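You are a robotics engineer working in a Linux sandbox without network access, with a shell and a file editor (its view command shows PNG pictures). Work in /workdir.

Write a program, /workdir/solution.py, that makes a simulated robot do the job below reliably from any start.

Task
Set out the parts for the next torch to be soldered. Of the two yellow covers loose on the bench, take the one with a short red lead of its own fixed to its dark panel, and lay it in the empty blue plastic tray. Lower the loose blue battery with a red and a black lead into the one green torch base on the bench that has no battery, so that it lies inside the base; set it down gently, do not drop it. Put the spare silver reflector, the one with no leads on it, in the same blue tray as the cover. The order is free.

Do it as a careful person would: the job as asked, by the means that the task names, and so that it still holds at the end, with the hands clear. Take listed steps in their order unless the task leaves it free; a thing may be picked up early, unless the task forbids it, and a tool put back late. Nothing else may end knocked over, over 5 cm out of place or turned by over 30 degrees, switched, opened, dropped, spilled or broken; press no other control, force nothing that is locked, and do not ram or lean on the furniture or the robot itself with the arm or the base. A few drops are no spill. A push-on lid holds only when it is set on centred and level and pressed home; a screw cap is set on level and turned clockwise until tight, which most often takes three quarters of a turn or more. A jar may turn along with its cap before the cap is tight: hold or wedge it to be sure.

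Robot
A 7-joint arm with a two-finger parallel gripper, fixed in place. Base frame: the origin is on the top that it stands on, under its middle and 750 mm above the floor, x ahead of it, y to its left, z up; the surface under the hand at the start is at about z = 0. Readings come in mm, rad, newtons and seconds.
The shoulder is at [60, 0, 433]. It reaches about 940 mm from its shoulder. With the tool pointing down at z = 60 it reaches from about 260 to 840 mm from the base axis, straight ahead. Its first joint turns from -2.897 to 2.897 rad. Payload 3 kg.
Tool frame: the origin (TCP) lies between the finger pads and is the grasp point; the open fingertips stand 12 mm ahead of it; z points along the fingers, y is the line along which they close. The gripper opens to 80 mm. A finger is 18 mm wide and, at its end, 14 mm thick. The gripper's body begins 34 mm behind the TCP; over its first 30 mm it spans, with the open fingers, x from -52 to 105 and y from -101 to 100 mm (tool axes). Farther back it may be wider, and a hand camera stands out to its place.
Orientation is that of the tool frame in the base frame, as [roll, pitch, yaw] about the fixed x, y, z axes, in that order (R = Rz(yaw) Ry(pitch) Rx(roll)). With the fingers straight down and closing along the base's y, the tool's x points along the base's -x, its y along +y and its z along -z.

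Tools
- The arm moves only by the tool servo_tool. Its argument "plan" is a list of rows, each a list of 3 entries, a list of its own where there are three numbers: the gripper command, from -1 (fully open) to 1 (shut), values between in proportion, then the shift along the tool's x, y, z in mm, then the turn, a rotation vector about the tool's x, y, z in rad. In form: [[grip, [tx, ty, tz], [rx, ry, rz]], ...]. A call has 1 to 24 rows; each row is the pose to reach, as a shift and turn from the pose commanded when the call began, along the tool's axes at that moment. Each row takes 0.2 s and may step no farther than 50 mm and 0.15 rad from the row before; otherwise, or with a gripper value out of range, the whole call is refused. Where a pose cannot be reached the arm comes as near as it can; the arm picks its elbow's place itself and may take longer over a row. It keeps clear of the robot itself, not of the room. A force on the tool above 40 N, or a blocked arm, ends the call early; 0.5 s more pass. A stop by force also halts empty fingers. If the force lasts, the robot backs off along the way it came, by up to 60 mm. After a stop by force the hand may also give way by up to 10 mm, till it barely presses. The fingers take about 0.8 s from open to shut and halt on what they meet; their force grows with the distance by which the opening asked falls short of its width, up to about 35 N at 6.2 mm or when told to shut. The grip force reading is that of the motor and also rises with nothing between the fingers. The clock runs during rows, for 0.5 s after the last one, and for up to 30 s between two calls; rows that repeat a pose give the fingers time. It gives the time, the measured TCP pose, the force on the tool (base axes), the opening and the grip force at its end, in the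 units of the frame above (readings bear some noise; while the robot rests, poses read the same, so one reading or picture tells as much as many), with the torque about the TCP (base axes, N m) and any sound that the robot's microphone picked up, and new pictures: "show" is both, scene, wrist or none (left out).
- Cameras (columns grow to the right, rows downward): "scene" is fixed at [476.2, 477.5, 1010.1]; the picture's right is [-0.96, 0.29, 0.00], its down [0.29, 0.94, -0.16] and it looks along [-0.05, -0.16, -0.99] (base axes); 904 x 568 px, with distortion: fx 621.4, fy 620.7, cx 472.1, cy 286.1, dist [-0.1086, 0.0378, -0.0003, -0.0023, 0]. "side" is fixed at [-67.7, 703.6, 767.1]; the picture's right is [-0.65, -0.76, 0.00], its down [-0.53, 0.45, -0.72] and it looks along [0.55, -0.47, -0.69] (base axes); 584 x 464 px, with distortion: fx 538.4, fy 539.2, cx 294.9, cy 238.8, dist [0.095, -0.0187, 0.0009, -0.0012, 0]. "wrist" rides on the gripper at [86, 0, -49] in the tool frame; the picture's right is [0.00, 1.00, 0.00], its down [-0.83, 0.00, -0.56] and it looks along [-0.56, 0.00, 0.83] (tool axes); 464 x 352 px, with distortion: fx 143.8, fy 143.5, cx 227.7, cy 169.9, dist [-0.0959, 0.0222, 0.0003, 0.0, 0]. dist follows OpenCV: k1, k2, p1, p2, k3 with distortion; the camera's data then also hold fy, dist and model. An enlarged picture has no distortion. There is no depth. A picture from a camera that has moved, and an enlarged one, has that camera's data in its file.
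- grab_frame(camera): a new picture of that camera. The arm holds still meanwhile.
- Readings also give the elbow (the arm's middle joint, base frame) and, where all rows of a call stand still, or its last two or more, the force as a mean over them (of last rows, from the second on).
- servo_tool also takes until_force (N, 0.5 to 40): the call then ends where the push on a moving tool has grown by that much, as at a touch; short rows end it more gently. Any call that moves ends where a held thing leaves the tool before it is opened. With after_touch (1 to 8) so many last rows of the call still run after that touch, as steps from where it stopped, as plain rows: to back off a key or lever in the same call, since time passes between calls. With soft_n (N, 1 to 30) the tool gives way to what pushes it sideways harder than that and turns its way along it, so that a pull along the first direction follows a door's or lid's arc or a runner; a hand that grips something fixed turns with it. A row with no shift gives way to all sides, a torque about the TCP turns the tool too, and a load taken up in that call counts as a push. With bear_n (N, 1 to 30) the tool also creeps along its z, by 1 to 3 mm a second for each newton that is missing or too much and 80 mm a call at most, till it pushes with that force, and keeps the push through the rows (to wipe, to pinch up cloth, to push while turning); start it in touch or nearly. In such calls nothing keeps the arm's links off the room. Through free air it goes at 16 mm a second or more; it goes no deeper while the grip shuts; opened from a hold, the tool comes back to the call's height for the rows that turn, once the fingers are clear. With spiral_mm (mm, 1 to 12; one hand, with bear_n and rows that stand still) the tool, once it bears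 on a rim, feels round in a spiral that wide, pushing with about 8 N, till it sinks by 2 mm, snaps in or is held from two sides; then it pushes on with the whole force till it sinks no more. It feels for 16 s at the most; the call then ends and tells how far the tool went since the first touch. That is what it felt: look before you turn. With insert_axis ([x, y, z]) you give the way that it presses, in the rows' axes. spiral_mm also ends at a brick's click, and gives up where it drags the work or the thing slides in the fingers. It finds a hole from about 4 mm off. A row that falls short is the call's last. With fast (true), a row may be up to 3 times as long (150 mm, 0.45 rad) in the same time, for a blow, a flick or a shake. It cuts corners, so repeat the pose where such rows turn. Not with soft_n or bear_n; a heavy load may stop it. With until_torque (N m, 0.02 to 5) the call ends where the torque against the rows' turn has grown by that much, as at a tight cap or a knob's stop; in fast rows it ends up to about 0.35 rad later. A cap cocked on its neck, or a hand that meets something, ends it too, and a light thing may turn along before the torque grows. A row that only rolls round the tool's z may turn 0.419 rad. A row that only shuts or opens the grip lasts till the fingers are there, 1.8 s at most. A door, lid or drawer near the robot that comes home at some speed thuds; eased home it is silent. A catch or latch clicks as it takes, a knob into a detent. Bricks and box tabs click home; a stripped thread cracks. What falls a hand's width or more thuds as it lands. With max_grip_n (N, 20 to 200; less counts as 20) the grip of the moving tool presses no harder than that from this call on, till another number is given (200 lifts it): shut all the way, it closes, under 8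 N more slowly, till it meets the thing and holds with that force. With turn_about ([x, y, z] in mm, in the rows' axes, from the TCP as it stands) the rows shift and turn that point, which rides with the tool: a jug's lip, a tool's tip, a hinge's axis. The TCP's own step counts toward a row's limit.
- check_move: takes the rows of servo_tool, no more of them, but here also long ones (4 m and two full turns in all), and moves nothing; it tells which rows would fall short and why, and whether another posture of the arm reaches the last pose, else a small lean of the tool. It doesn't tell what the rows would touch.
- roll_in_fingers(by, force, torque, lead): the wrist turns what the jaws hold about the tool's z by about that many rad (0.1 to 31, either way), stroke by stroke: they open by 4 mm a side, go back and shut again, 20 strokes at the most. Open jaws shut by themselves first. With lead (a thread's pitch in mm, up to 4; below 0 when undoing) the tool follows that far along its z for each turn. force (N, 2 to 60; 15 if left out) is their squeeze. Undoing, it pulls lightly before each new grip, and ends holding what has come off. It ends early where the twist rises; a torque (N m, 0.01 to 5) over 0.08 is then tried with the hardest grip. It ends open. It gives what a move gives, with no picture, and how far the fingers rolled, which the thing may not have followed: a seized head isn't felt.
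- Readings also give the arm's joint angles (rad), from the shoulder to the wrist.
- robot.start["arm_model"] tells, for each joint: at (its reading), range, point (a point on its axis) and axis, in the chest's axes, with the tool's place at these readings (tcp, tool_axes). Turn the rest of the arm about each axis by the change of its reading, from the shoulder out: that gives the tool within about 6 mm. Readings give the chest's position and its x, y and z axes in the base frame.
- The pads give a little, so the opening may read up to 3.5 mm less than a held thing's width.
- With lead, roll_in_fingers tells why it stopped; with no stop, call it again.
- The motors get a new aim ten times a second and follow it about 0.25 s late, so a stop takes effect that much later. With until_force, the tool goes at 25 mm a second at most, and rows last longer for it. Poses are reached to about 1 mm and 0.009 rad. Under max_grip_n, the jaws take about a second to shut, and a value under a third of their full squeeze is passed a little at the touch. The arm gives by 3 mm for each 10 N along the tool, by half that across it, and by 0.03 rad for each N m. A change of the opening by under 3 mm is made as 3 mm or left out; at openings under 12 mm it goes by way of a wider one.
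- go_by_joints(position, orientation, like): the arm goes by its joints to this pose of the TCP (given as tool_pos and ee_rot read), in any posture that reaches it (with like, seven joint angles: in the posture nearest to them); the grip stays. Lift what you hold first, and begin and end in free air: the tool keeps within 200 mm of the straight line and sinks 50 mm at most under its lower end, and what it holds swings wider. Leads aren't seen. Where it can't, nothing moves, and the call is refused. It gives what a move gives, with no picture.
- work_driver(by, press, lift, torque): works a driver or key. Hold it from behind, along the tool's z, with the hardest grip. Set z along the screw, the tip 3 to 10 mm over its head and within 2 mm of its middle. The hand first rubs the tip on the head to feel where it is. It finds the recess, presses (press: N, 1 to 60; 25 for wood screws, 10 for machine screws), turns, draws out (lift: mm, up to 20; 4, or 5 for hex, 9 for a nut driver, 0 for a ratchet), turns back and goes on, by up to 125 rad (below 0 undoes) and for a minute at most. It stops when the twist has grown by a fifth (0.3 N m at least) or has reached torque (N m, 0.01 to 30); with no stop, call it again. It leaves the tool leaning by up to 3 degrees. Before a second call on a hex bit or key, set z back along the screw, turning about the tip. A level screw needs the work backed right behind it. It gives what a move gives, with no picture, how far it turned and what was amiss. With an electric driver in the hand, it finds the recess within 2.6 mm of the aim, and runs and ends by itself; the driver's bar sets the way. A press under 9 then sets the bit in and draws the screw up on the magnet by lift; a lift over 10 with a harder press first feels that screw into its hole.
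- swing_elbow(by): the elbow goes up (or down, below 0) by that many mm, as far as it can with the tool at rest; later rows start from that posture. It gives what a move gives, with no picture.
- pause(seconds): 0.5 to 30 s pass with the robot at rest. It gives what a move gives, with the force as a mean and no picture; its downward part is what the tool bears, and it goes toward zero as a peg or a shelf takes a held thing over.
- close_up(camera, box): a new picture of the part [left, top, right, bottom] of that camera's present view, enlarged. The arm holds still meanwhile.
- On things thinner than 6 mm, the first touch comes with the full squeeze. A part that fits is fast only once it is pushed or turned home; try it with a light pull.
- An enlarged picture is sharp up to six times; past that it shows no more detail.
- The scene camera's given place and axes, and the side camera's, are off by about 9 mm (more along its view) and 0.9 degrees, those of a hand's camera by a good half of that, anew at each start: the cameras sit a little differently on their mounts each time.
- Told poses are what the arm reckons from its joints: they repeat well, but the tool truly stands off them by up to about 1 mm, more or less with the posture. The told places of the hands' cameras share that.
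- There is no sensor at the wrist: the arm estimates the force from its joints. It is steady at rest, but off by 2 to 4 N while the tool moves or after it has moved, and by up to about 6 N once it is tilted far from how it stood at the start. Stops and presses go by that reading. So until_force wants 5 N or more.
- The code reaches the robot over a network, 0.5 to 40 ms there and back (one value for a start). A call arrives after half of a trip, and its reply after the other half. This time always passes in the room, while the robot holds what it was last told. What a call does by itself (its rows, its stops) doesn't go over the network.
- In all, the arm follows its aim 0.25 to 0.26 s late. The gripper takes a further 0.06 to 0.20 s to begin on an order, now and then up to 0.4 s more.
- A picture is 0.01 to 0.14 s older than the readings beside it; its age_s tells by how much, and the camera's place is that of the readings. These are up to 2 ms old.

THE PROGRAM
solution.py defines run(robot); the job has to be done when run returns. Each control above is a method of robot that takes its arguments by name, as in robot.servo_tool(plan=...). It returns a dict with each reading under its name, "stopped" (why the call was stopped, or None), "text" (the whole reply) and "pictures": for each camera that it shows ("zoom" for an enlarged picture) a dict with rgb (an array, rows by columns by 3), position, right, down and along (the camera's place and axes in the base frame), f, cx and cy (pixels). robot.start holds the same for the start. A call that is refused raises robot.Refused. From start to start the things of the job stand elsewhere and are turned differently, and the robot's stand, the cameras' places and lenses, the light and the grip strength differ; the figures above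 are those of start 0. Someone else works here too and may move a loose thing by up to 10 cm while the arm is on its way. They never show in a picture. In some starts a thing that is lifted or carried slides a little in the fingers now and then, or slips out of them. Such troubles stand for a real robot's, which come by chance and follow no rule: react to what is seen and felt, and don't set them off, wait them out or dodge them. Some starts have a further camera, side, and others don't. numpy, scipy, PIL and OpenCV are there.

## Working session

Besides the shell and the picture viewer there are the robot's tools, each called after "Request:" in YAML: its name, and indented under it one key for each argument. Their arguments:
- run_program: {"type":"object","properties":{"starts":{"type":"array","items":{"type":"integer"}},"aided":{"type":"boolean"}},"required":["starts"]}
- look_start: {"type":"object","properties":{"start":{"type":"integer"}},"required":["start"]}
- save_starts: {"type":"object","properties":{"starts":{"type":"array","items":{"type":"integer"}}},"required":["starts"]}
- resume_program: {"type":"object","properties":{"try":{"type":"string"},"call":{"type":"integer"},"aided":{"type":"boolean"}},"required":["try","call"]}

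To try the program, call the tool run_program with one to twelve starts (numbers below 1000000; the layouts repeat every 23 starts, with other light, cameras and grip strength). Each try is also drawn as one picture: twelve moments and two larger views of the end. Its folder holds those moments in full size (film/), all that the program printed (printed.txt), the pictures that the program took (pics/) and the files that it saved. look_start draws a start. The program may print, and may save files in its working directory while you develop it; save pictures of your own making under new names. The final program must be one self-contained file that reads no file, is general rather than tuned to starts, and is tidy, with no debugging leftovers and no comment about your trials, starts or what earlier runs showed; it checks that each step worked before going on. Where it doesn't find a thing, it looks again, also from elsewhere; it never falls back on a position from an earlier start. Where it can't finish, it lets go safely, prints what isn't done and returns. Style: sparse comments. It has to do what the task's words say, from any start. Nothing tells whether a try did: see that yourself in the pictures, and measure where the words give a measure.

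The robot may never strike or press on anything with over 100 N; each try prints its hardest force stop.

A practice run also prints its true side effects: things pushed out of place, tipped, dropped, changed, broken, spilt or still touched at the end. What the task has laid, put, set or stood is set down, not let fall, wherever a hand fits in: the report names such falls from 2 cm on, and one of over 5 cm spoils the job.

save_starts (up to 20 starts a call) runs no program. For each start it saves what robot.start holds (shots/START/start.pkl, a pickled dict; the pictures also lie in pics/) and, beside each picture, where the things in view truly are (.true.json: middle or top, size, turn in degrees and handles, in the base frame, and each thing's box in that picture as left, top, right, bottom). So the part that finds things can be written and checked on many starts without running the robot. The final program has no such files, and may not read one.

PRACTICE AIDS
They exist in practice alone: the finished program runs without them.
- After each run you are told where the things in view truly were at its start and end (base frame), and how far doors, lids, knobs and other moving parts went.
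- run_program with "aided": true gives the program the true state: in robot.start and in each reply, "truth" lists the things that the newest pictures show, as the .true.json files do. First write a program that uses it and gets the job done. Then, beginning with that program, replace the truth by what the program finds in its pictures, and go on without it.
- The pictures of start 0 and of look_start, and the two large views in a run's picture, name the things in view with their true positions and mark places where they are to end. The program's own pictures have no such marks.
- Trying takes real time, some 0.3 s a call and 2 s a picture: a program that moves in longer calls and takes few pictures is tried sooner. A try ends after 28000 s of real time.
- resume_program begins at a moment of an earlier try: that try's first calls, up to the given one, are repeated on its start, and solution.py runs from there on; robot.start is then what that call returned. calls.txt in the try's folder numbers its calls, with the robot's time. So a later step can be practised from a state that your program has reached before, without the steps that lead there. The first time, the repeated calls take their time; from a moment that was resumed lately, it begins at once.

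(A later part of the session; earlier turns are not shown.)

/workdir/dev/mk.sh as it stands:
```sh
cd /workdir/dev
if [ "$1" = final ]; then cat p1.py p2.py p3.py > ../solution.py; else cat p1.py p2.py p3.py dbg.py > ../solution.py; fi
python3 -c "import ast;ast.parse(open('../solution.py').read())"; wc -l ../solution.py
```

```bash
cd /workdir; cat dev/p3.py
```

```text
# ---------------------------------------------------------------- grasps and places

# tool: the tool's pose in the part's frame; widths: what the fingers may read once shut.
Grasp = namedtuple('Grasp', 'tool opening widths cost')

HOVER, TRAVEL_Z, LOOK_HEIGHT = 40., 140., 235.
SEAT = Pose.at(BAY, 0, SHELL_SLOPE)
RESTING = {'cover': [5, 5, 1, .01, .01, .1], 'base': [5, 5, 1, .01, .01, .1], 'tray': [5, 5, 1, 0, 0, .1],
           'battery': [5, 5, .7, 0, .01, .1], 'reflector': [1, 5, 5, 0, .02, .02]}
FALLEN = {'cover': [5, 5, 8, .15, .12, .1], 'battery': [5, 5, 8, 0, .15, .1], 'reflector': [5, 5, 5, 0, .2, .2]}
IN_HAND = {'cover': [6, 2, 6, .05, .15, .04], 'battery': [5, 5, 5, 0, .15, .05], 'reflector': [5, 5, 5, 0, .2, .2]}


def cover_grasps(cover):
    for x, flip, tilt, lean in product(range(10, -70, -15), (0, np.pi), deg([0, 8, 15, 25, 35]), deg([0, -4, 4, -8, 8])):
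        cost = abs(x) / 100 + 2 * tilt + 3 * abs(lean)
        yield Grasp(tool_pose([x, 0, rim_height(x) + 2], flip, tilt, lean), 54, (33, 45), cost)


def reflector_grasps(reflector):
    """Across the rim, on its level diameter if it lies tipped."""
    upright = abs(reflector.pitch) > deg(65)
    headings = deg(range(0, 360, 15)) if upright else reflector.yaw + np.array([0, np.pi])
    p = np.r_[reflector.p[:2], max(reflector.p[2] - 1.5, 12.8)]
    for heading, tilt in product(headings, deg([0, 15, 30])):
        cost = 4 * tilt + .3 * abs(wrap(heading - bearing(p) - deg(225)))
        yield Grasp(reflector.inv @ tool_pose(p, heading, tilt), 64, (39, 50), cost)


def side_grasps(battery):
    for x, flip, tilt in product((0, -13, 13, -26, 26, -29, 29), (0, np.pi), deg([0, 10, 20, 28, 35, 41])):
        tips = 12 * np.cos(tilt) + 7 * np.sin(tilt)
        yield Grasp(tool_pose([x, 0, tips - 5.3], flip, tilt), 32, (13, 22), 4 + abs(x) / 30 + 2 * tilt)


def end_grasps(base):
    """By the top of the end faces, which leaves room to push the battery into its clip."""
    for heading in deg([-90, 90]):
        tool = tool_pose([0, 0, 15.5], heading)
        yield Grasp(tool, 80, (60, 69), strain(base @ SEAT @ tool))


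def resting(name, pose):
    """How the part would rest on level ground, lying as it does now."""
    lie = min(LIES[name], key=lambda lie: abs(lie.pitch - pose.pitch))
    return Pose.at(lie.z * UP, 0, lie.pitch)


def settled(name, pose):
    """A measured pose, set exactly on the bench if the part rests there."""
    rest = resting(name, pose)
    up = pose.R @ rest.R[2]
    if abs(pose.p[2] - rest.p[2]) > 3.5 or up[2] < np.cos(deg(6)):
        return pose
    return Pose(np.r_[pose.p[:2], rest.p[2]], Rotation.from_rotvec(np.cross(up, UP)).as_matrix() @ pose.R)


def footprint(name):
    """The ground that a part needs; the battery also needs room for its leads and for fingers at its ends."""
    if name == 'cover':
        x = np.linspace(-83, 82, 18)
        return np.vstack([np.c_[x, side * np.interp(x, SHELL_X, SHELL_Y), 2 + 0 * x] for side in (-1, 0, 1)])
    if name == 'battery':
        return block(np.linspace(-56, 72, 17), [-16, -8, 0, 8, 16], [2])
    return np.vstack([circle(RIM_R, 16), circle(RIM_R / 2, 8)]) + 2 * UP


def tray_places(name):
    """Places in the tray's frame that leave room for the other part."""
    if name == 'cover':
        return [Pose.at([0, y, TRAY_FLOOR], yaw) for y in (-17, 17) for yaw in (0, np.pi)]
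    return [Pose.at([x, y, TRAY_FLOOR], yaw) for x in range(-60, 61, 20) for y in (-36, -30, 0, 30, 36)
            for yaw in deg(range(0, 360, 15))]


def bench_places(near):
    places = [from_polar([bearing(near) + a, r, 0, 0, 0, 0]).p
              for a, r in product(deg(np.arange(-24, 25, 2.5)), range(400, 730, 24))]
    return [Pose.at(p, bearing(p) + yaw) for p in places for yaw in deg(range(0, 360, 30))]


def solids_of(name, pose):
    if name == 'reflector':
        return [pose(np.vstack([drum(1.4, RIM_R), drum(1, 12) - [26, 0, 0]]))]
    return [pose(solid) for solid in SHAPES[name].solids]


def surroundings(name, pose, margin):
    return np.vstack(solids_of(name, pose))[::3, None] + circle(margin, 6)


# ---------------------------------------------------------------- the job

class Job:
    def __init__(self, robot):
        self.arm = Arm(robot)
        self.cameras = Cameras(robot, self.arm)
        self.bench = Bench()
        self.where, self.seen_in = {}, {}
        self.fresh, self.handled = set(), set()
        self.holding = self.grasp = self.held = None
        self.overview = None
        self.seated, self.presses = False, 0
        self.steps_left = {'cover': 14, 'reflector': 14, 'battery': 22}
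        self.troubles = (Setback, robot.Refused)
        camera = View(robot.start['pictures']['scene']).camera
        self.middle = camera.p - camera.R[:, 2] * camera.p[2] / camera.R[2, 2]

    # ---- finding

    def guesses(self, name, view, centre, reach):
        lies = LIES[name] if name in self.handled else LIES[name][:1]
        step = 2. if SHAPES[name].radius < 50 else 3.
        ranked = [(score * (.3 + .7 * ramp(on_bench(view, name, pose), .1, .6))
                   * (.7 + .3 * self.is_right(name, view, pose)), pose)
                  for score, pose in spot(view, name, centre, reach, step, lies)
                  if apart_xy(pose.p, SHOULDER) < 930]
        return [pose for score, pose in sorted(ranked, key=lambda r: -r[0])[:3] if score > .2]

    def is_right(self, name, view, pose):
        """Tells a part from its look-alikes, unless it lies where only it can be."""
        if name in ('base', 'battery'):
            known = 'battery' in self.handled and shell_gap(*self.where['base'].inv(pose.p)[:2]) < 6
        else:
            known = name in self.handled and box_gap(*self.where['tray'].inv(pose.p)[:2], *TRAY_HALF) < 0
        return 1. if known else IS_RIGHT[name](view, pose)

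    def examine(self, name, guess):
        """The part's pose from a close-up, or None if something else is there."""
        view = self.view(guess.p + circle(SHAPES[name].radius + 28))
        lies = LIES[name] if name in self.handled else LIES[name][:1]
        starts = [pose for lie in lies for _, pose in spot(view, name, guess.p, 25, 1.5, [lie], most=1)]
        sigmas = [RESTING[name], FALLEN[name]] if name in self.handled else [RESTING[name]]
        fits = [(share - .1 * k, pose) for start in starts for k, sigma in enumerate(sigmas)
                for pose, share in [fit([(view, SHAPES[name])], start, sigma)]]
        if not fits:
            return None
        share, pose = max(fits, key=lambda f: f[0])
        if share < .5 or on_bench(view, name, pose) < .12 or self.is_right(name, view, pose) < .6:
            return None
        self.seen_in[name] = view
        return settled(name, leads_first(view, pose) if name == 'battery' else pose)

    def view(self, points=None):
        view = self.cameras.wrist(points)
        return view.behind(solids_of(self.holding, self.arm.pose @ self.held)) if self.holding else view

    def look_over(self, p):
        """Brings the hand's camera above p and maps what it sees."""
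        arm, mount = self.arm, self.cameras.mount
        aside = 150 if self.holding == 'cover' else 0
        if aside or apart_xy(arm.pose(mount.p), p) > 35 or abs(arm.pose(mount.p)[2] - LOOK_HEIGHT) > 10:
            options = []
            for heading, inward in product(deg(range(135, 361, 15)), (-90, -60, -30, 0, 30, 60, 100, 150, 220)):
                tool = tool_pose([0, 0, 0], bearing(p) + heading, deg(15))
                camera = np.r_[p[:2], LOOK_HEIGHT] - inward * unit(bearing(p)) + aside * tool.R[:, 1]
                tool = tool + (camera - tool(mount.p))
                options.append((strain(tool) + abs(inward) / 30 + .3 * abs(heading - polar(arm.pose)[3]), tool))
            arm.travel(min(options, key=lambda o: o[0])[1], TRAVEL_Z)
            arm.raise_elbow()
        if not self.holding:
            if arm.width < 76:
                arm.set_opening(80)
            if self.cameras.confidence < .85:
                self.cameras.calibrate()
        view = self.view()
        self.bench.note(view, 330, self.where.get('tray'))
        return view

    def search(self, name, p):
        for guess in self.guesses(name, self.look_over(p), p, 160):
            pose = self.examine(name, guess)
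            if pose is not None:
                return pose
        return None

    def survey(self):
        """Pictures of the whole bench, with the arm swung out of the way if its hand is empty."""
        if self.holding:
            yield self.cameras.fixed('scene')
        else:
            self.arm.stand_by(bearing(self.middle) - deg(65), 380)
            self.overview = self.cameras.fixed('scene')
            self.bench.note(self.overview, 900)
            yield self.overview
        if 'side' in self.cameras.first:
            yield self.cameras.fixed('side')

    def likely_places(self, name):
        """The last known place, then what the fixed cameras suggest, then the bench at large."""
        if name in self.where:
            yield self.where[name].p
        elif self.overview is not None:
            yield from (pose.p for pose in self.guesses(name, self.overview, self.middle, 650))
        for view in self.survey():
            yield from (pose.p for pose in self.guesses(name, view, self.middle, 650))
        for turn, radius in product(deg([-20, 0, 20]), (380, 590, 800)):
            yield from_polar([bearing(self.middle) + turn, radius, 0, 0, 0, 0]).p

    def find(self, name):
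        if name in self.fresh:
            return self.where[name]
        for p in self.likely_places(name):
            pose = self.search(name, p)
            if pose is not None and apart_xy(pose.p, p) > 45:
                pose = self.search(name, pose.p)
            if pose is not None:
                self.where[name] = pose
                self.fresh.add(name)
                if name == 'tray':
                    self.bench.note(self.seen_in[name], 330, pose)
                return pose
        raise Setback(f'the {name} was not found')

    def confirm(self, name):
        """Checks from close by that the part is still where it was seen, and refines its pose."""
        pose, shape = self.where[name], SHAPES[name]
        view = self.view(surroundings(name, pose, 12).reshape(-1, 3))
        sigma = FALLEN[name] if name in self.handled else RESTING[name]
        alone, share = fit([(view, shape)], pose, RESTING[name])
        if share < .42 or pose.apart(alone)[0] > (12 if name in self.handled else 5):
            self.fresh.discard(name)
            return False
        both, _ = fit([(view, shape), (self.seen_in[name], shape)], alone, sigma, (5, 2.5, 1.5))
        self.where[name] = settled(name, both)
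        return True

    # ---- handling

    def effort(self, tool, opening):
        cost = strain(tool)
        if np.isfinite(cost):
            cost += self.bench.crowding(tool(fingertips(opening))) + self.bench.crowding(tool(HAND))
        return cost

    def choose(self, options):
        """Of (cost, tool pose, choice), the cheapest choice that the arm can reach."""
        for cost, tool, choice in sorted(options, key=lambda o: o[0])[:8]:
            if np.isfinite(cost) and self.arm.can_reach(tool):
                return choice
        raise Setback('no pose within reach')

    def pick(self, name, grasps):
        arm, pose = self.arm, self.where[name]
        self.bench.clear(self.seen_in[name], solids_of(name, pose))
        grasp = self.choose([(g.cost + self.effort(pose @ g.tool, g.opening), pose @ g.tool, g) for g in grasps])
        arm.set_opening(grasp.opening)
        arm.travel(pose @ grasp.tool + HOVER * UP, TRAVEL_Z)
        if not self.confirm(name):
            raise Setback(f'the {name} has been moved')
        tool = self.where[name] @ grasp.tool
        self.fresh.clear()
        arm.go(tool + (HOVER - 8) * UP)
        if arm.lower(tool, 4, 6) > 4:
            raise Setback(f'the fingers met something at the {name}')
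        self.handled.add(name)
        arm.set_opening(0)
        if not between(arm.width, *grasp.widths):
            arm.set_opening(grasp.opening)
            raise Setback(f'the fingers did not close on the {name} properly')
        self.holding, self.grasp, self.held = name, grasp, grasp.tool.inv
        arm.rise(HOVER)
        self.check_hold()

    def check_grip(self):
        if self.arm.width < self.grasp.widths[0] - 4:
            name, self.holding = self.holding, None
            self.where[name] = self.arm.pose @ self.held
            raise Setback(f'the {name} slipped out')

    def check_hold(self):
        """Measures how the part lies in the fingers now."""
        self.check_grip()
        name, tool = self.holding, self.arm.pose
        view = self.cameras.wrist(surroundings(name, tool @ self.held, 15).reshape(-1, 3))
        best = (0., None)
        for x, z in ((0, 0), (0, 10), (12, 0), (-12, 0), (12, 10), (-12, 10)):
            pose, share = fit([(view, SHAPES[name])], tool @ (self.held + [x, 0, z]), IN_HAND[name])
            best = max(best, (share, pose), key=lambda b: b[0])
            if share > .7:
                break
        if best[0] > .45:
            self.held = tool.inv @ best[1]

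    def carry(self, goal):
        """Takes the part to just above its goal, no higher than it needs to clear the bench."""
        tool = goal @ self.held.inv
        points = np.vstack(solids_of(self.holding, self.held) + [fingertips(self.arm.width), HAND])
        flat = [pose + (-pose.p[2]) * UP for pose in route(self.arm.pose, tool, 20, .1)]
        height = max(self.bench.excess(pose(points)).max() for pose in flat) + 8
        self.arm.travel(tool + HOVER * UP, min(max(height, tool.p[2] + HOVER), TRAVEL_Z))
        self.check_hold()

    def set_down(self, goal, force=5, beyond=6):
        """Lowers the part till it bears, and lets go."""
        arm, name = self.arm, self.holding
        tool = goal @ self.held.inv
        arm.go(tool + (HOVER - 6) * UP)
        if arm.lower(tool + 10 * UP, 4, 6) > 6:
            arm.rise(25)
            raise Setback(f'the {name} met something on its way down')
        self.check_grip()
        arm.lower(tool + (-beyond) * UP, 1, force)
        self.check_grip()
        self.release()

    def release(self):
        arm = self.arm
        self.where[self.holding] = arm.pose @ self.held
        arm.set_opening(min(arm.width + (5 if arm.width > 55 else 13), 80))
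        self.holding = None
        self.fresh.clear()
        arm.rise(HOVER + 10)

    def best_place(self, places, extra=lambda goal: 0.):
        name = self.holding
        rest, needs = resting(name, self.where[name]), footprint(name)
        ground = sorted(((2 * self.bench.crowding(place(needs)) + extra(place @ rest), place @ rest) for place in places),
                        key=lambda g: g[0])
        options = []
        for cost, goal in ground[:900]:
            tool = goal @ self.held.inv
            options.append((cost + self.effort(tool, self.arm.width + 13) + .2 * abs(polar(tool)[3] - deg(225)), tool, goal))
        return self.choose(options)

    def put(self, target, place, **options):
        """Sets the held part down on the target, which is found again if it has been moved."""
        for _ in range(4):
            goal = place(self.where[target])
            self.carry(goal)
            relative = self.where[target].inv @ goal
            if self.confirm(target):
                return self.set_down(self.where[target] @ relative, **options)
            self.find(target)
        raise Setback(f'the {target} does not stay in place')

    def put_aside(self):
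        """Sets the held part down on free mat, where it can be grasped from above."""
        name, here = self.holding, self.arm.pose.p
        near = self.where['base'].p if name == 'battery' else here
        ends = list(end_grasps(self.where['base'])) if name == 'battery' else []

        def extra(goal):
            next_grasp = min((g.cost + strain(goal @ g.tool) for g in ends), default=0.)
            # Leads too thin to see stick out of the things nearby.
            tight = ramp(room[self.bench.cells(level(goal, 0)(footprint(name))[:, :2])].min(), 70, 0)
            return next_grasp + 6 * tight ** 2 + (apart_xy(goal.p, near) + apart_xy(goal.p, here)) / 900

        self.bench.note(self.view(), 250)
        for _ in range(3):
            room = self.bench.room()
            goal = self.best_place(bench_places(near), extra)
            self.carry(goal)
            self.bench.note(self.view(), 200)
            if self.bench.crowding(level(goal, 0)(footprint(name))) < 2:
                break
        self.set_down(goal)

    def press_home(self, battery):
        """Presses the battery into its clip with shut fingertips; True if it gives way down to its seat."""
        arm, seat = self.arm, self.where['base'] @ SEAT
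        tip = np.r_[battery.p[:2], seat.p[2] + CELL_R + 12]
        tools = [tool_pose(tip, seat.yaw + heading) for heading in deg([-90, 90])]
        tool = self.choose([(strain(tool), tool, tool) for tool in tools])
        arm.set_opening(0)
        arm.travel(tool + HOVER * UP, TRAVEL_Z)
        if not self.confirm('base'):
            raise Setback('the base has been moved')
        self.fresh.clear()
        arm.lower(tool + 14 * UP, 4, 6)
        arm.lower(tool + (-5) * UP, 1, 12)
        short = arm.pose.p[2] - tool.p[2]
        arm.rise(HOVER)
        return short < 4

    # ---- steps: each returns True only on seeing that nothing is left to do

    def into_tray(self, name):
        tray, pose = self.find('tray'), self.find(name)
        x, y, z = tray.inv(np.vstack(solids_of(name, pose))).T
        if box_gap(x, y, *TRAY_HALF).max() < 3 and z.min() < TRAY_FLOOR + 10:
            return True
        self.pick(name, cover_grasps(pose) if name == 'cover' else reflector_grasps(pose))
        self.put('tray', lambda tray: self.best_place([tray @ place for place in tray_places(name)]))
        return False

    def into_base(self, name):
        base, battery = self.find('base'), self.find(name)
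        offset = (base @ SEAT).inv @ battery
        if abs(offset.p[0]) < 5 and abs(offset.p[1]) < 5 and abs(offset.R[1, 0]) < .12:
            if self.seated:
                return True
            if self.presses < 2:
                self.presses += 1
                self.seated = self.press_home(battery)
                return False
        self.seated, self.presses = False, 0
        self.pick(name, [*end_grasps(base), *side_grasps(battery)])
        if self.arm.width > 55:
            self.put('base', lambda base: base @ SEAT, force=12, beyond=0)
        else:
            self.put_aside()
        return False

    def recover(self):
        """Leaves the hand empty and clear of the bench."""
        arm = self.arm
        self.fresh.clear()
        for attempt in range(4):
            try:
                if self.holding:
                    self.check_grip()
                    if attempt < 2:
                        self.put_aside()
                    else:
                        arm.lower(arm.pose + (10 - arm.pose.p[2]) * UP, 2, 5)
                        self.release()
                if arm.pose.p[2] < 80:
                    arm.rise(HOVER)
                if arm.stuck or abs(arm.state['joint angles'][4]) > 1.7:
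                    arm.stand_by(bearing(arm.pose.p))
                return
            except self.troubles as trouble:
                print(trouble)

    def work_at(self, name):
        """Returns whether the part is in place, and whether it already was."""
        step = self.into_base if name == 'battery' else self.into_tray
        first = True
        while self.steps_left[name] > 0:
            self.steps_left[name] -= 1
            try:
                if step(name):
                    return True, first
            except self.troubles as trouble:
                print(trouble)
                self.recover()
            first = False
        return False, True


def run(robot):
    job = Job(robot)
    while True:
        results = {name: job.work_at(name) for name in job.steps_left}
        if all(unchanged for _, unchanged in results.values()):
            break
    missing = [name for name, (done, _) in results.items() if not done]
    print('Not done: ' + ', '.join(missing) if missing else 'All three parts are in place.')
```

```bash
cd /workdir; sh dev/mk.sh
```

```text
1212 ../solution.py
```

Request:
run_program:
  starts: [107,108,110,111,112,114]
  aided: false

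```text
start 107: the program ran to its end; ended at 166 s after 143 calls; force stops 0; side effects: none; picture: runs/019_start107/film.png
truly, at the start (base frame, mm): cover with a red lead middle [654.0, 587.0, 10.0], turned -5.0 degrees; finished goods tray middle [264.0, 394.0, 15.0], turned 26.0 degrees; wired battery middle [731.0, 530.0, 9.0], turned 19.0 degrees; empty torch base middle [550.0, 328.0, 11.0], turned 121.0 degrees; spare reflector middle [506.0, 457.0, 14.0], turned -1.0 degrees; reflector lead middle [370.0, 560.0, 25.0], turned to 0.0 degrees (shut 0.0, open 360.0); reflector middle [323.0, 580.0, 17.0], turned to -0.0 degrees (shut 0.0, open 360.0); reflector lead middle [348.0, 576.0, 20.0], turned to 0.0 degrees (shut 0.0, open 360.0); reflector lead middle [392.0, 568.0, 26.0], turned to -0.0 degrees (shut 0.0, open 360.0); reflector lead middle [332.0, 611.0, 23.0], turned to 0.0 degrees (shut 0.0, open 360.0); reflector lead middle [356.0, 610.0, 23.0], turned to 0.0 degrees (shut 0.0, open 360.0); reflector lead middle [417.0, 578.0, 22.0], turned to 0.0 degrees (shut 0.0, open 360.0); reflector lead middle [313.0, 625.0, 19.0], turned to 0.0 degrees (shut 0.0, open 360.0); reflector middle [287.0, 628.0, 17.0], turned to -0.1 degrees (shut 0.0, open 360.0); torch button middle [452.0, 566.0, 17.0], slid to -0.0 (shut 0.0, open 2.0); reflector lead middle [378.0, 621.0, 22.0], turned to -0.0 degrees (shut 0.0, open 360.0)
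truly, at the end (base frame, mm): cover with a red lead middle [246.0, 385.0, 12.0], turned -64.0 degrees; finished goods tray middle [260.0, 393.0, 15.0], turned 26.0 degrees; wired battery middle [573.0, 299.0, 14.0], turned 122.0 degrees; empty torch base middle [551.0, 326.0, 11.0], turned 122.0 degrees; spare reflector middle [310.0, 373.0, 17.0], turned -50.0 degrees; red lead middle [242.0, 390.0, 13.0], turned to -0.4 degrees (shut 0.0, open 360.0); reflector lead middle [370.0, 560.0, 25.0], turned to 0.0 degrees (shut 0.0, open 360.0); red lead middle [245.0, 377.0, 15.0], turned to -0.9 degrees (shut 0.0, open 360.0); red lead middle [248.0, 364.0, 16.0], turned to -1.4 degrees (shut 0.0, open 360.0); reflector lead middle [392.0, 568.0, 26.0], turned to -0.0 degrees (shut 0.0, open 360.0); reflector lead middle [348.0, 576.0, 20.0], turned to 0.0 degrees (shut 0.0, open 360.0); reflector middle [323.0, 580.0, 17.0], turned to -0.0 degrees (shut 0.0, open 360.0); reflector lead middle [417.0, 578.0, 22.0], turned to -0.0 degrees (shut 0.0, open 360.0); torch button middle [452.0, 566.0, 17.0], slid to -0.0 (shut 0.0, open 2.0); reflector lead middle [356.0, 610.0, 23.0], turned to 0.0 degrees (shut 0.0, open 360.0); reflector lead middle [332.0, 611.0, 23.0], turned to 0.0 degrees (shut 0.0, open 360.0)
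truly, parts that move: reflector lead turns from 0 (shut) to 360 (open) degrees: 0 at the start, 0 to 0 on the way, 0 at the end; reflector turns from 0 (shut) to 360 (open) degrees: -0 at the start, -0 to -0 on the way, -0 at the end; reflector lead turns from 0 (shut) to 360 (open) degrees: 0 at the start, 0 to 0 on the way, 0 at the end; reflector lead turns from 0 (shut) to 360 (open) degrees: -0 at the start, -0 to -0 on the way, -0 at the end; reflector lead turns from 0 (shut) to 360 (open) degrees: 0 at the start, 0 to 0 on the way, 0 at the end; reflector lead turns from 0 (shut) to 360 (open) degrees: 0 at the start, 0 to 0 on the way, 0 at the end; reflector lead turns from 0 (shut) to 360 (open) degrees: 0 at the start, 0 to 0 on the way, -0 at the end; reflector lead turns from 0 (shut) to 360 (open) degrees: 0 at the start, 0 to 0 on the way, 0 at the end
[143] All three parts are in place.

start 108: the program ran to its end; ended at 169 s after 151 calls; force stops 0; side effects: none; picture: runs/019_start108/film.png
truly, at the start (base frame, mm): cover with a red lead middle [654.0, 487.0, 10.0], turned -5.0 degrees; finished goods tray middle [224.0, 309.0, 15.0], turned 160.0 degrees; wired battery middle [731.0, 430.0, 9.0], turned 19.0 degrees; empty torch base middle [478.0, 195.0, 11.0], turned -153.0 degrees; spare reflector middle [481.0, 349.0, 14.0], turned -32.0 degrees; black lead middle [632.0, 272.0, 19.0], turned to -0.0 degrees (shut 0.0, open 360.0); black lead middle [601.0, 300.0, 9.0], turned to -0.0 degrees (shut 0.0, open 360.0); black lead middle [671.0, 257.0, 27.0], turned to -0.0 degrees (shut 0.0, open 360.0); led strip middle [616.0, 336.0, 1.0], turned -50.0 degrees; torch base with white tape middle [722.0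, 235.0, 11.0], turned -17.0 degrees; led strip middle [667.0, 346.0, 1.0], turned 5.0 degrees; reflector lead middle [392.0, 468.0, 26.0], turned to -0.0 degrees (shut 0.0, open 360.0); reflector lead middle [370.0, 460.0, 25.0], turned to 0.0 degrees (shut 0.0, open 360.0); reflector lead middle [417.0, 478.0, 22.0], turned to 0.0 degrees (shut 0.0, open 360.0); led strip middle [679.0, 370.0, 1.0], turned -47.0 degrees; led strip middle [533.0, 470.0, 1.0], turned -65.0 degrees
truly, at the end (base frame, mm): cover with a red lead middle [240.0, 304.0, 12.0], turned -110.0 degrees; finished goods tray middle [224.0, 309.0, 15.0], turned 160.0 degrees; wired battery middle [510.0, 214.0, 14.0], turned -152.0 degrees; empty torch base middle [480.0, 194.0, 11.0], turned -152.0 degrees; spare reflector middle [190.0, 323.0, 17.0], turned 38.0 degrees; red lead middle [233.0, 299.0, 15.0], turned to -0.8 degrees (shut 0.0, open 360.0); red lead middle [241.0, 311.0, 13.0], turned to -0.4 degrees (shut 0.0, open 360.0); red lead middle [227.0, 288.0, 16.0], turned to -1.3 degrees (shut 0.0, open 360.0); conveyor switch middle [6.0, 522.0, 69.0], turned to -24.0 degrees (shut -24.0, open 24.0); reflector middle [323.0, 480.0, 17.0], turned to -0.0 degrees (shut 0.0, open 360.0); reflector middle [287.0, 528.0, 17.0], turned to -0.1 degrees (shut 0.0, open 360.0); reflector lead middle [313.0, 525.0, 19.0], turned to 0.0 degrees (shut 0.0, open 360.0); reflector lead middle [348.0, 476.0, 20.0], turned to 0.0 degrees (shut 0.0, open 360.0); reflector lead middle [332.0, 511.0, 23.0], turned to 0.0 degrees (shut 0.0, open 360.0); reflector lead middle [370.0, 460.0, 25.0], turned to 0.0 degrees (shut 0.0, open 360.0); reflector lead middle [356.0, 510.0, 23.0], turned to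 0.0 degrees (shut 0.0, open 360.0)
truly, parts that move: black lead turns from 0 (shut) to 360 (open) degrees: -0 at the start, -0 to -0 on the way, -0 at the end; black lead turns from 0 (shut) to 360 (open) degrees: -0 at the start, -0 to -0 on the way, -0 at the end; black lead turns from 0 (shut) to 360 (open) degrees: -0 at the start, -0 to -0 on the way, -0 at the end; reflector lead turns from 0 (shut) to 360 (open) degrees: -0 at the start, -0 to -0 on the way, -0 at the end; reflector lead turns from 0 (shut) to 360 (open) degrees: 0 at the start, 0 to 0 on the way, 0 at the end; reflector lead turns from 0 (shut) to 360 (open) degrees: 0 at the start, 0 to 0 on the way, -0 at the end; reflector turns from 0 (shut) to 360 (open) degrees: -0 at the start, -0 to -0 on the way, -0 at the end; reflector lead turns from 0 (shut) to 360 (open) degrees: 0 at the start, 0 to 0 on the way, 0 at the end
[151] All three parts are in place.

start 110: the program ran to its end; ended at 175 s after 145 calls; force stops 0; side effects: none; picture: runs/019_start110/film.png
truly, at the start (base frame, mm): cover with a red lead middle [654.0, 537.0, 10.0], turned -5.0 degrees; finished goods tray middle [217.0, 314.0, 15.0], turned -116.0 degrees; wired battery middle [731.0, 480.0, 9.0], turned 19.0 degrees; empty torch base middle [531.0, 344.0, 11.0], turned 102.0 degrees; spare reflector middle [388.0, 361.0, 14.0], turned -13.0 degrees; reflector middle [323.0, 530.0, 17.0], turned to -0.0 degrees (shut 0.0, open 360.0); reflector lead middle [348.0, 526.0, 20.0], turned to 0.0 degrees (shut 0.0, open 360.0); reflector lead middle [392.0, 518.0, 26.0], turned to -0.0 degrees (shut 0.0, open 360.0); reflector lead middle [332.0, 561.0, 23.0], turned to 0.0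 degrees (shut 0.0, open 360.0); reflector lead middle [356.0, 560.0, 23.0], turned to 0.0 degrees (shut 0.0, open 360.0); reflector lead middle [313.0, 575.0, 19.0], turned to 0.0 degrees (shut 0.0, open 360.0); reflector middle [287.0, 578.0, 17.0], turned to -0.1 degrees (shut 0.0, open 360.0); reflector lead middle [417.0, 528.0, 22.0], turned to 0.0 degrees (shut 0.0, open 360.0); reflector lead middle [378.0, 571.0, 22.0], turned to -0.0 degrees (shut 0.0, open 360.0); torch button middle [452.0, 516.0, 17.0], slid to -0.0 (shut 0.0, open 2.0); conveyor switch middle [6.0, 572.0, 69.0], turned to -24.0 degrees (shut -24.0, open 24.0)
truly, at the end (base frame, mm): cover with a red lead middle [208.0, 303.0, 12.0], turned 154.0 degrees; finished goods tray middle [217.0, 314.0, 15.0], turned -116.0 degrees; wired battery middle [544.0, 310.0, 14.0], turned 103.0 degrees; empty torch base middle [533.0, 343.0, 11.0], turned 103.0 degrees; spare reflector middle [269.0, 329.0, 17.0], turned -39.0 degrees; red lead middle [193.0, 318.0, 16.0], turned to -1.6 degrees (shut 0.0, open 360.0); red lead middle [204.0, 310.0, 15.0], turned to -1.0 degrees (shut 0.0, open 360.0); red lead middle [214.0, 301.0, 13.0], turned to -0.5 degrees (shut 0.0, open 360.0); reflector middle [323.0, 530.0, 17.0], turned to -0.0 degrees (shut 0.0, open 360.0); reflector lead middle [348.0, 526.0, 20.0], turned to 0.0 degrees (shut 0.0, open 360.0); reflector lead middle [332.0, 561.0, 23.0], turned to 0.0 degrees (shut 0.0, open 360.0); reflector middle [287.0, 578.0, 17.0], turned to -0.1 degrees (shut 0.0, open 360.0); reflector lead middle [392.0, 518.0, 26.0], turned to -0.0 degrees (shut 0.0, open 360.0); reflector lead middle [313.0, 575.0, 19.0], turned to 0.0 degrees (shut 0.0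, open 360.0); reflector lead middle [356.0, 560.0, 23.0], turned to 0.0 degrees (shut 0.0, open 360.0); reflector lead middle [417.0, 528.0, 22.0], turned to -0.0 degrees (shut 0.0, open 360.0)
truly, parts that move: reflector turns from 0 (shut) to 360 (open) degrees: -0 at the start, -0 to -0 on the way, -0 at the end; reflector lead turns from 0 (shut) to 360 (open) degrees: 0 at the start, 0 to 0 on the way, 0 at the end; reflector lead turns from 0 (shut) to 360 (open) degrees: -0 at the start, -0 to -0 on the way, -0 at the end; reflector lead turns from 0 (shut) to 360 (open) degrees: 0 at the start, 0 to 0 on the way, 0 at the end; reflector lead turns from 0 (shut) to 360 (open) degrees: 0 at the start, 0 to 0 on the way, 0 at the end; reflector lead turns from 0 (shut) to 360 (open) degrees: 0 at the start, 0 to 0 on the way, 0 at the end; reflector turns from 0 (shut) to 360 (open) degrees: -0.1 at the start, -0.1 to -0.1 on the way, -0.1 at the end; reflector lead turns from 0 (shut) to 360 (open) degrees: 0 at the start, 0 to 0 on the way, -0 at the end
[145] All three parts are in place.

start 111: the program ran to its end; ended at 172 s after 149 calls; force stops 0; side effects: none; picture: runs/019_start111/film.png
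truly, at the start (base frame, mm): cover with a red lead middle [654.0, 587.0, 10.0], turned -5.0 degrees; finished goods tray middle [223.0, 478.0, 15.0], turned -172.0 degrees; wired battery middle [731.0, 530.0, 9.0], turned 19.0 degrees; empty torch base middle [552.0, 377.0, 11.0], turned -1.0 degrees; spare reflector middle [503.0, 449.0, 14.0], turned -171.0 degrees; reflector lead middle [370.0, 560.0, 25.0], turned to 0.0 degrees (shut 0.0, open 360.0); reflector lead middle [392.0, 568.0, 26.0], turned to -0.0 degrees (shut 0.0, open 360.0); reflector lead middle [348.0, 576.0, 20.0], turned to 0.0 degrees (shut 0.0, open 360.0); torch button middle [567.0, 398.0, 17.0], slid to -0.0 (shut 0.0, open 2.0); reflector middle [323.0, 580.0, 17.0], turned to -0.0 degrees (shut 0.0, open 360.0); reflector lead middle [417.0, 578.0, 22.0], turned to 0.0 degrees (shut 0.0, open 360.0); reflector lead middle [332.0, 611.0, 23.0], turned to 0.0 degrees (shut 0.0, open 360.0); reflector lead middle [356.0, 610.0, 23.0], turned to 0.0 degrees (shut 0.0, open 360.0); reflector lead middle [378.0, 621.0, 22.0], turned to -0.0 degrees (shut 0.0, open 360.0); black lead middle [605.0, 399.0, 9.0], turned to -13.7 degrees (shut 0.0, open 360.0); reflector lead middle [313.0, 625.0, 19.0], turned to 0.0 degrees (shut 0.0, open 360.0)
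truly, at the end (base frame, mm): cover with a red lead middle [202.0, 475.0, 12.0], turned -84.0 degrees; finished goods tray middle [218.0, 478.0, 15.0], turned -172.0 degrees; wired battery middle [516.0, 372.0, 14.0], turned -2.0 degrees; empty torch base middle [553.0, 374.0, 11.0], turned -2.0 degrees; spare reflector middle [250.0, 463.0, 17.0], turned -88.0 degrees; red lead middle [199.0, 481.0, 13.0], turned to -0.5 degrees (shut 0.0, open 360.0); red lead middle [198.0, 467.0, 15.0], turned to -1.0 degrees (shut 0.0, open 360.0); red lead middle [197.0, 454.0, 16.0], turned to -1.5 degrees (shut 0.0, open 360.0); reflector middle [323.0, 580.0, 17.0], turned to -0.0 degrees (shut 0.0, open 360.0); reflector middle [287.0, 628.0, 17.0], turned to -0.1 degrees (shut 0.0, open 360.0); reflector lead middle [313.0, 625.0, 19.0], turned to 0.0 degrees (shut 0.0, open 360.0); reflector lead middle [332.0, 611.0, 23.0], turned to 0.0 degrees (shut 0.0, open 360.0); reflector lead middle [348.0, 576.0, 20.0], turned to 0.0 degrees (shut 0.0, open 360.0); reflector lead middle [370.0, 560.0, 25.0], turned to 0.0 degrees (shut 0.0, open 360.0); reflector lead middle [356.0, 610.0, 23.0], turned to 0.0 degrees (shut 0.0, open 360.0); reflector lead middle [392.0, 568.0, 26.0], turned to -0.0 degrees (shut 0.0, open 360.0)
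truly, parts that move: reflector lead turns from 0 (shut) to 360 (open) degrees: 0 at the start, 0 to 0 on the way, 0 at the end; reflector lead turns from 0 (shut) to 360 (open) degrees: -0 at the start, -0 to -0 on the way, -0 at the end; reflector lead turns from 0 (shut) to 360 (open) degrees: 0 at the start, 0 to 0 on the way, 0 at the end; torch button slides from 0 (shut) to 2 (open) mm: -0 at the start, -0 to -0 on the way, -0 at the end; reflector turns from 0 (shut) to 360 (open) degrees: -0 at the start, -0 to 0.1 on the way, -0 at the end; reflector lead turns from 0 (shut) to 360 (open) degrees: 0 at the start, 0 to 0 on the way, -0 at the end; reflector lead turns from 0 (shut) to 360 (open) degrees: 0 at the start, 0 to 0 on the way, 0 at the end; reflector lead turns from 0 (shut) to 360 (open) degrees: 0 at the start, 0 to 0 on the way, 0 at the end
[149] All three parts are in place.

start 112: the program ran to its end; ended at 170 s after 153 calls; force stops 0; side effects: none; picture: runs/019_start112/film.png
truly, at the start (base frame, mm): cover with a red lead middle [654.0, 537.0, 10.0], turned -5.0 degrees; finished goods tray middle [306.0, 258.0, 15.0], turned -89.0 degrees; wired battery middle [731.0, 480.0, 9.0], turned 19.0 degrees; empty torch base middle [521.0, 338.0, 11.0], turned 97.0 degrees; spare reflector middle [348.0, 376.0, 14.0], turned -12.0 degrees; battery clip middle [518.0, 302.0, 14.0], slid to -0.0 (shut 0.0, open 2.0); black lead middle [671.0, 307.0, 27.0], turned to -0.0 degrees (shut 0.0, open 360.0); black lead middle [601.0, 350.0, 9.0], turned to -0.0 degrees (shut 0.0, open 360.0); torch base with white tape middle [722.0, 285.0, 11.0], turned -17.0 degrees; led strip middle [616.0, 386.0, 1.0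], turned -50.0 degrees; torch button middle [743.0, 302.0, 17.0], slid to -0.0 (shut 0.0, open 2.0); led strip middle [667.0, 396.0, 1.0], turned 5.0 degrees; yellow torch cover middle [759.0, 332.0, 9.0], turned -12.0 degrees; led strip middle [679.0, 420.0, 1.0], turned -47.0 degrees; reflector lug middle [397.0, 490.0, 25.0], slid to -0.0 (shut 0.0, open 2.0); solder wire middle [697.0, 424.0, 1.0], turned to -0.0 degrees (shut 0.0, open 360.0)
truly, at the end (base frame, mm): cover with a red lead middle [304.0, 243.0, 12.0], turned -179.0 degrees; finished goods tray middle [306.0, 260.0, 15.0], turned -89.0 degrees; wired battery middle [534.0, 294.0, 14.0], turned 95.0 degrees; empty torch base middle [527.0, 327.0, 11.0], turned 95.0 degrees; spare reflector middle [346.0, 290.0, 17.0], turned -26.0 degrees; red lead middle [297.0, 249.0, 15.0], turned to -1.0 degrees (shut 0.0, open 360.0); red lead middle [285.0, 251.0, 16.0], turned to -1.6 degrees (shut 0.0, open 360.0); red lead middle [311.0, 245.0, 13.0], turned to -0.5 degrees (shut 0.0, open 360.0); reflector lug middle [397.0, 490.0, 25.0], slid to -0.0 (shut 0.0, open 2.0); reflector lead middle [370.0, 510.0, 25.0], turned to 0.0 degrees (shut 0.0, open 360.0); reflector lead middle [392.0, 518.0, 26.0], turned to -0.0 degrees (shut 0.0, open 360.0); reflector lead middle [348.0, 526.0, 20.0], turned to 0.0 degrees (shut 0.0, open 360.0); reflector middle [323.0, 530.0, 17.0], turned to -0.0 degrees (shut 0.0, open 360.0); torch button middle [504.0, 340.0, 17.0], slid to -0.0 (shut 0.0, open 2.0); reflector lug middle [351.0, 542.0, 25.0], slid to -0.0 (shut 0.0, open 2.0); reflector lead middle [417.0, 528.0, 22.0], turned to -0.0 degrees (shut 0.0, open 360.0)
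truly, parts that move: battery clip slides from 0 (shut) to 2 (open) mm: -0 at the start, -0 to 0.9 on the way, 0.8 at the end; black lead turns from 0 (shut) to 360 (open) degrees: -0 at the start, -0 to -0 on the way, -0 at the end; black lead turns from 0 (shut) to 360 (open) degrees: -0 at the start, -0 to -0 on the way, -0 at the end; torch button slides from 0 (shut) to 2 (open) mm: -0 at the start, -0 to -0 on the way, -0 at the end; reflector lug slides from 0 (shut) to 2 (open) mm: -0 at the start, -0 to -0 on the way, -0 at the end; solder wire turns from 0 (shut) to 360 (open) degrees: -0 at the start, -0 to -0 on the way, -0 at the end; reflector lead turns from 0 (shut) to 360 (open) degrees: 0 at the start, 0 to 0 on the way, 0 at the end; reflector lead turns from 0 (shut) to 360 (open) degrees: -0 at the start, -0 to -0 on the way, -0 at the end
[153] All three parts are in place.

start 114: the program ran to its end; ended at 165 s after 148 calls; force stops 0; side effects: none; picture: runs/019_start114/film.png
truly, at the start (base frame, mm): cover with a red lead middle [654.0, 537.0, 10.0], turned -5.0 degrees; finished goods tray middle [223.0, 299.0, 15.0], turned -67.0 degrees; wired battery middle [731.0, 480.0, 9.0], turned 19.0 degrees; empty torch base middle [463.0, 397.0, 11.0], turned 171.0 degrees; spare reflector middle [420.0, 269.0, 14.0], turned -119.0 degrees; conveyor switch middle [6.0, 572.0, 69.0], turned to -24.0 degrees (shut -24.0, open 24.0); reflector middle [287.0, 578.0, 17.0], turned to -0.1 degrees (shut 0.0, open 360.0); reflector middle [323.0, 530.0, 17.0], turned to -0.0 degrees (shut 0.0, open 360.0); reflector middle [255.0, 681.0, 15.0], turned to 0.0 degrees (shut 0.0, open 360.0); grey soldering station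 plug middle [-120.0, 483.0, 14.0], turned 0.0 degrees; reflector middle [349.0, 657.0, 15.0], turned to -0.0 degrees (shut 0.0, open 360.0); reflector lead middle [380.0, 640.0, 19.0], turned to 0.0 degrees (shut 0.0, open 360.0); green torch base middle [413.0, 590.0, 11.0], turned -160.0 degrees; torch button middle [452.0, 516.0, 17.0], slid to -0.0 (shut 0.0, open 2.0); grey soldering station cord middle [-170.0, 493.0, 8.0]; green torch base middle [457.0, 541.0, 11.0], turned -156.0 degrees
truly, at the end (base frame, mm): cover with a red lead middle [216.0, 317.0, 12.0], turned -156.0 degrees; finished goods tray middle [223.0, 300.0, 15.0], turned -66.0 degrees; wired battery middle [498.0, 395.0, 14.0], turned 172.0 degrees; empty torch base middle [462.0, 397.0, 11.0], turned 172.0 degrees; spare reflector middle [275.0, 283.0, 17.0], turned -66.0 degrees; red lead middle [221.0, 322.0, 13.0], turned to -0.5 degrees (shut 0.0, open 360.0); red lead middle [207.0, 319.0, 15.0], turned to -1.0 degrees (shut 0.0, open 360.0); red lead middle [195.0, 316.0, 16.0], turned to -1.5 degrees (shut 0.0, open 360.0); reflector middle [323.0, 530.0, 17.0], turned to -0.0 degrees (shut 0.0, open 360.0); reflector middle [287.0, 578.0, 17.0], turned to -0.1 degrees (shut 0.0, open 360.0); battery clip middle [496.0, 384.0, 14.0], slid to 0.8 (shut 0.0, open 2.0); torch button middle [452.0, 516.0, 17.0], slid to -0.0 (shut 0.0, open 2.0); green torch base middle [457.0, 541.0, 11.0], turned -156.0 degrees; green torch base middle [413.0, 590.0, 11.0], turned -160.0 degrees; reflector lead middle [380.0, 640.0, 19.0], turned to 0.0 degrees (shut 0.0, open 360.0); reflector middle [349.0, 657.0, 15.0], turned to -0.0 degrees (shut 0.0, open 360.0)
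truly, parts that move: conveyor switch turns from -24 (shut) to 24 (open) degrees: -24 at the start, -24 to -24 on the way, -24 at the end; reflector turns from 0 (shut) to 360 (open) degrees: -0.1 at the start, -0.1 to -0.1 on the way, -0.1 at the end; reflector turns from 0 (shut) to 360 (open) degrees: -0 at the start, -0 to -0 on the way, -0 at the end; reflector turns from 0 (shut) to 360 (open) degrees: 0 at the start, 0 to 0 on the way, 0 at the end; reflector turns from 0 (shut) to 360 (open) degrees: -0 at the start, -0 to -0 on the way, -0 at the end; reflector lead turns from 0 (shut) to 360 (open) degrees: 0 at the start, 0 to 0 on the way, 0 at the end; torch button slides from 0 (shut) to 2 (open) mm: -0 at the start, -0 to -0 on the way, -0 at the end; battery clip slides from 0 (shut) to 2 (open) mm: -0 at the start, -0 to 1.5 on the way, 0.8 at the end
[148] All three parts are in place.
```

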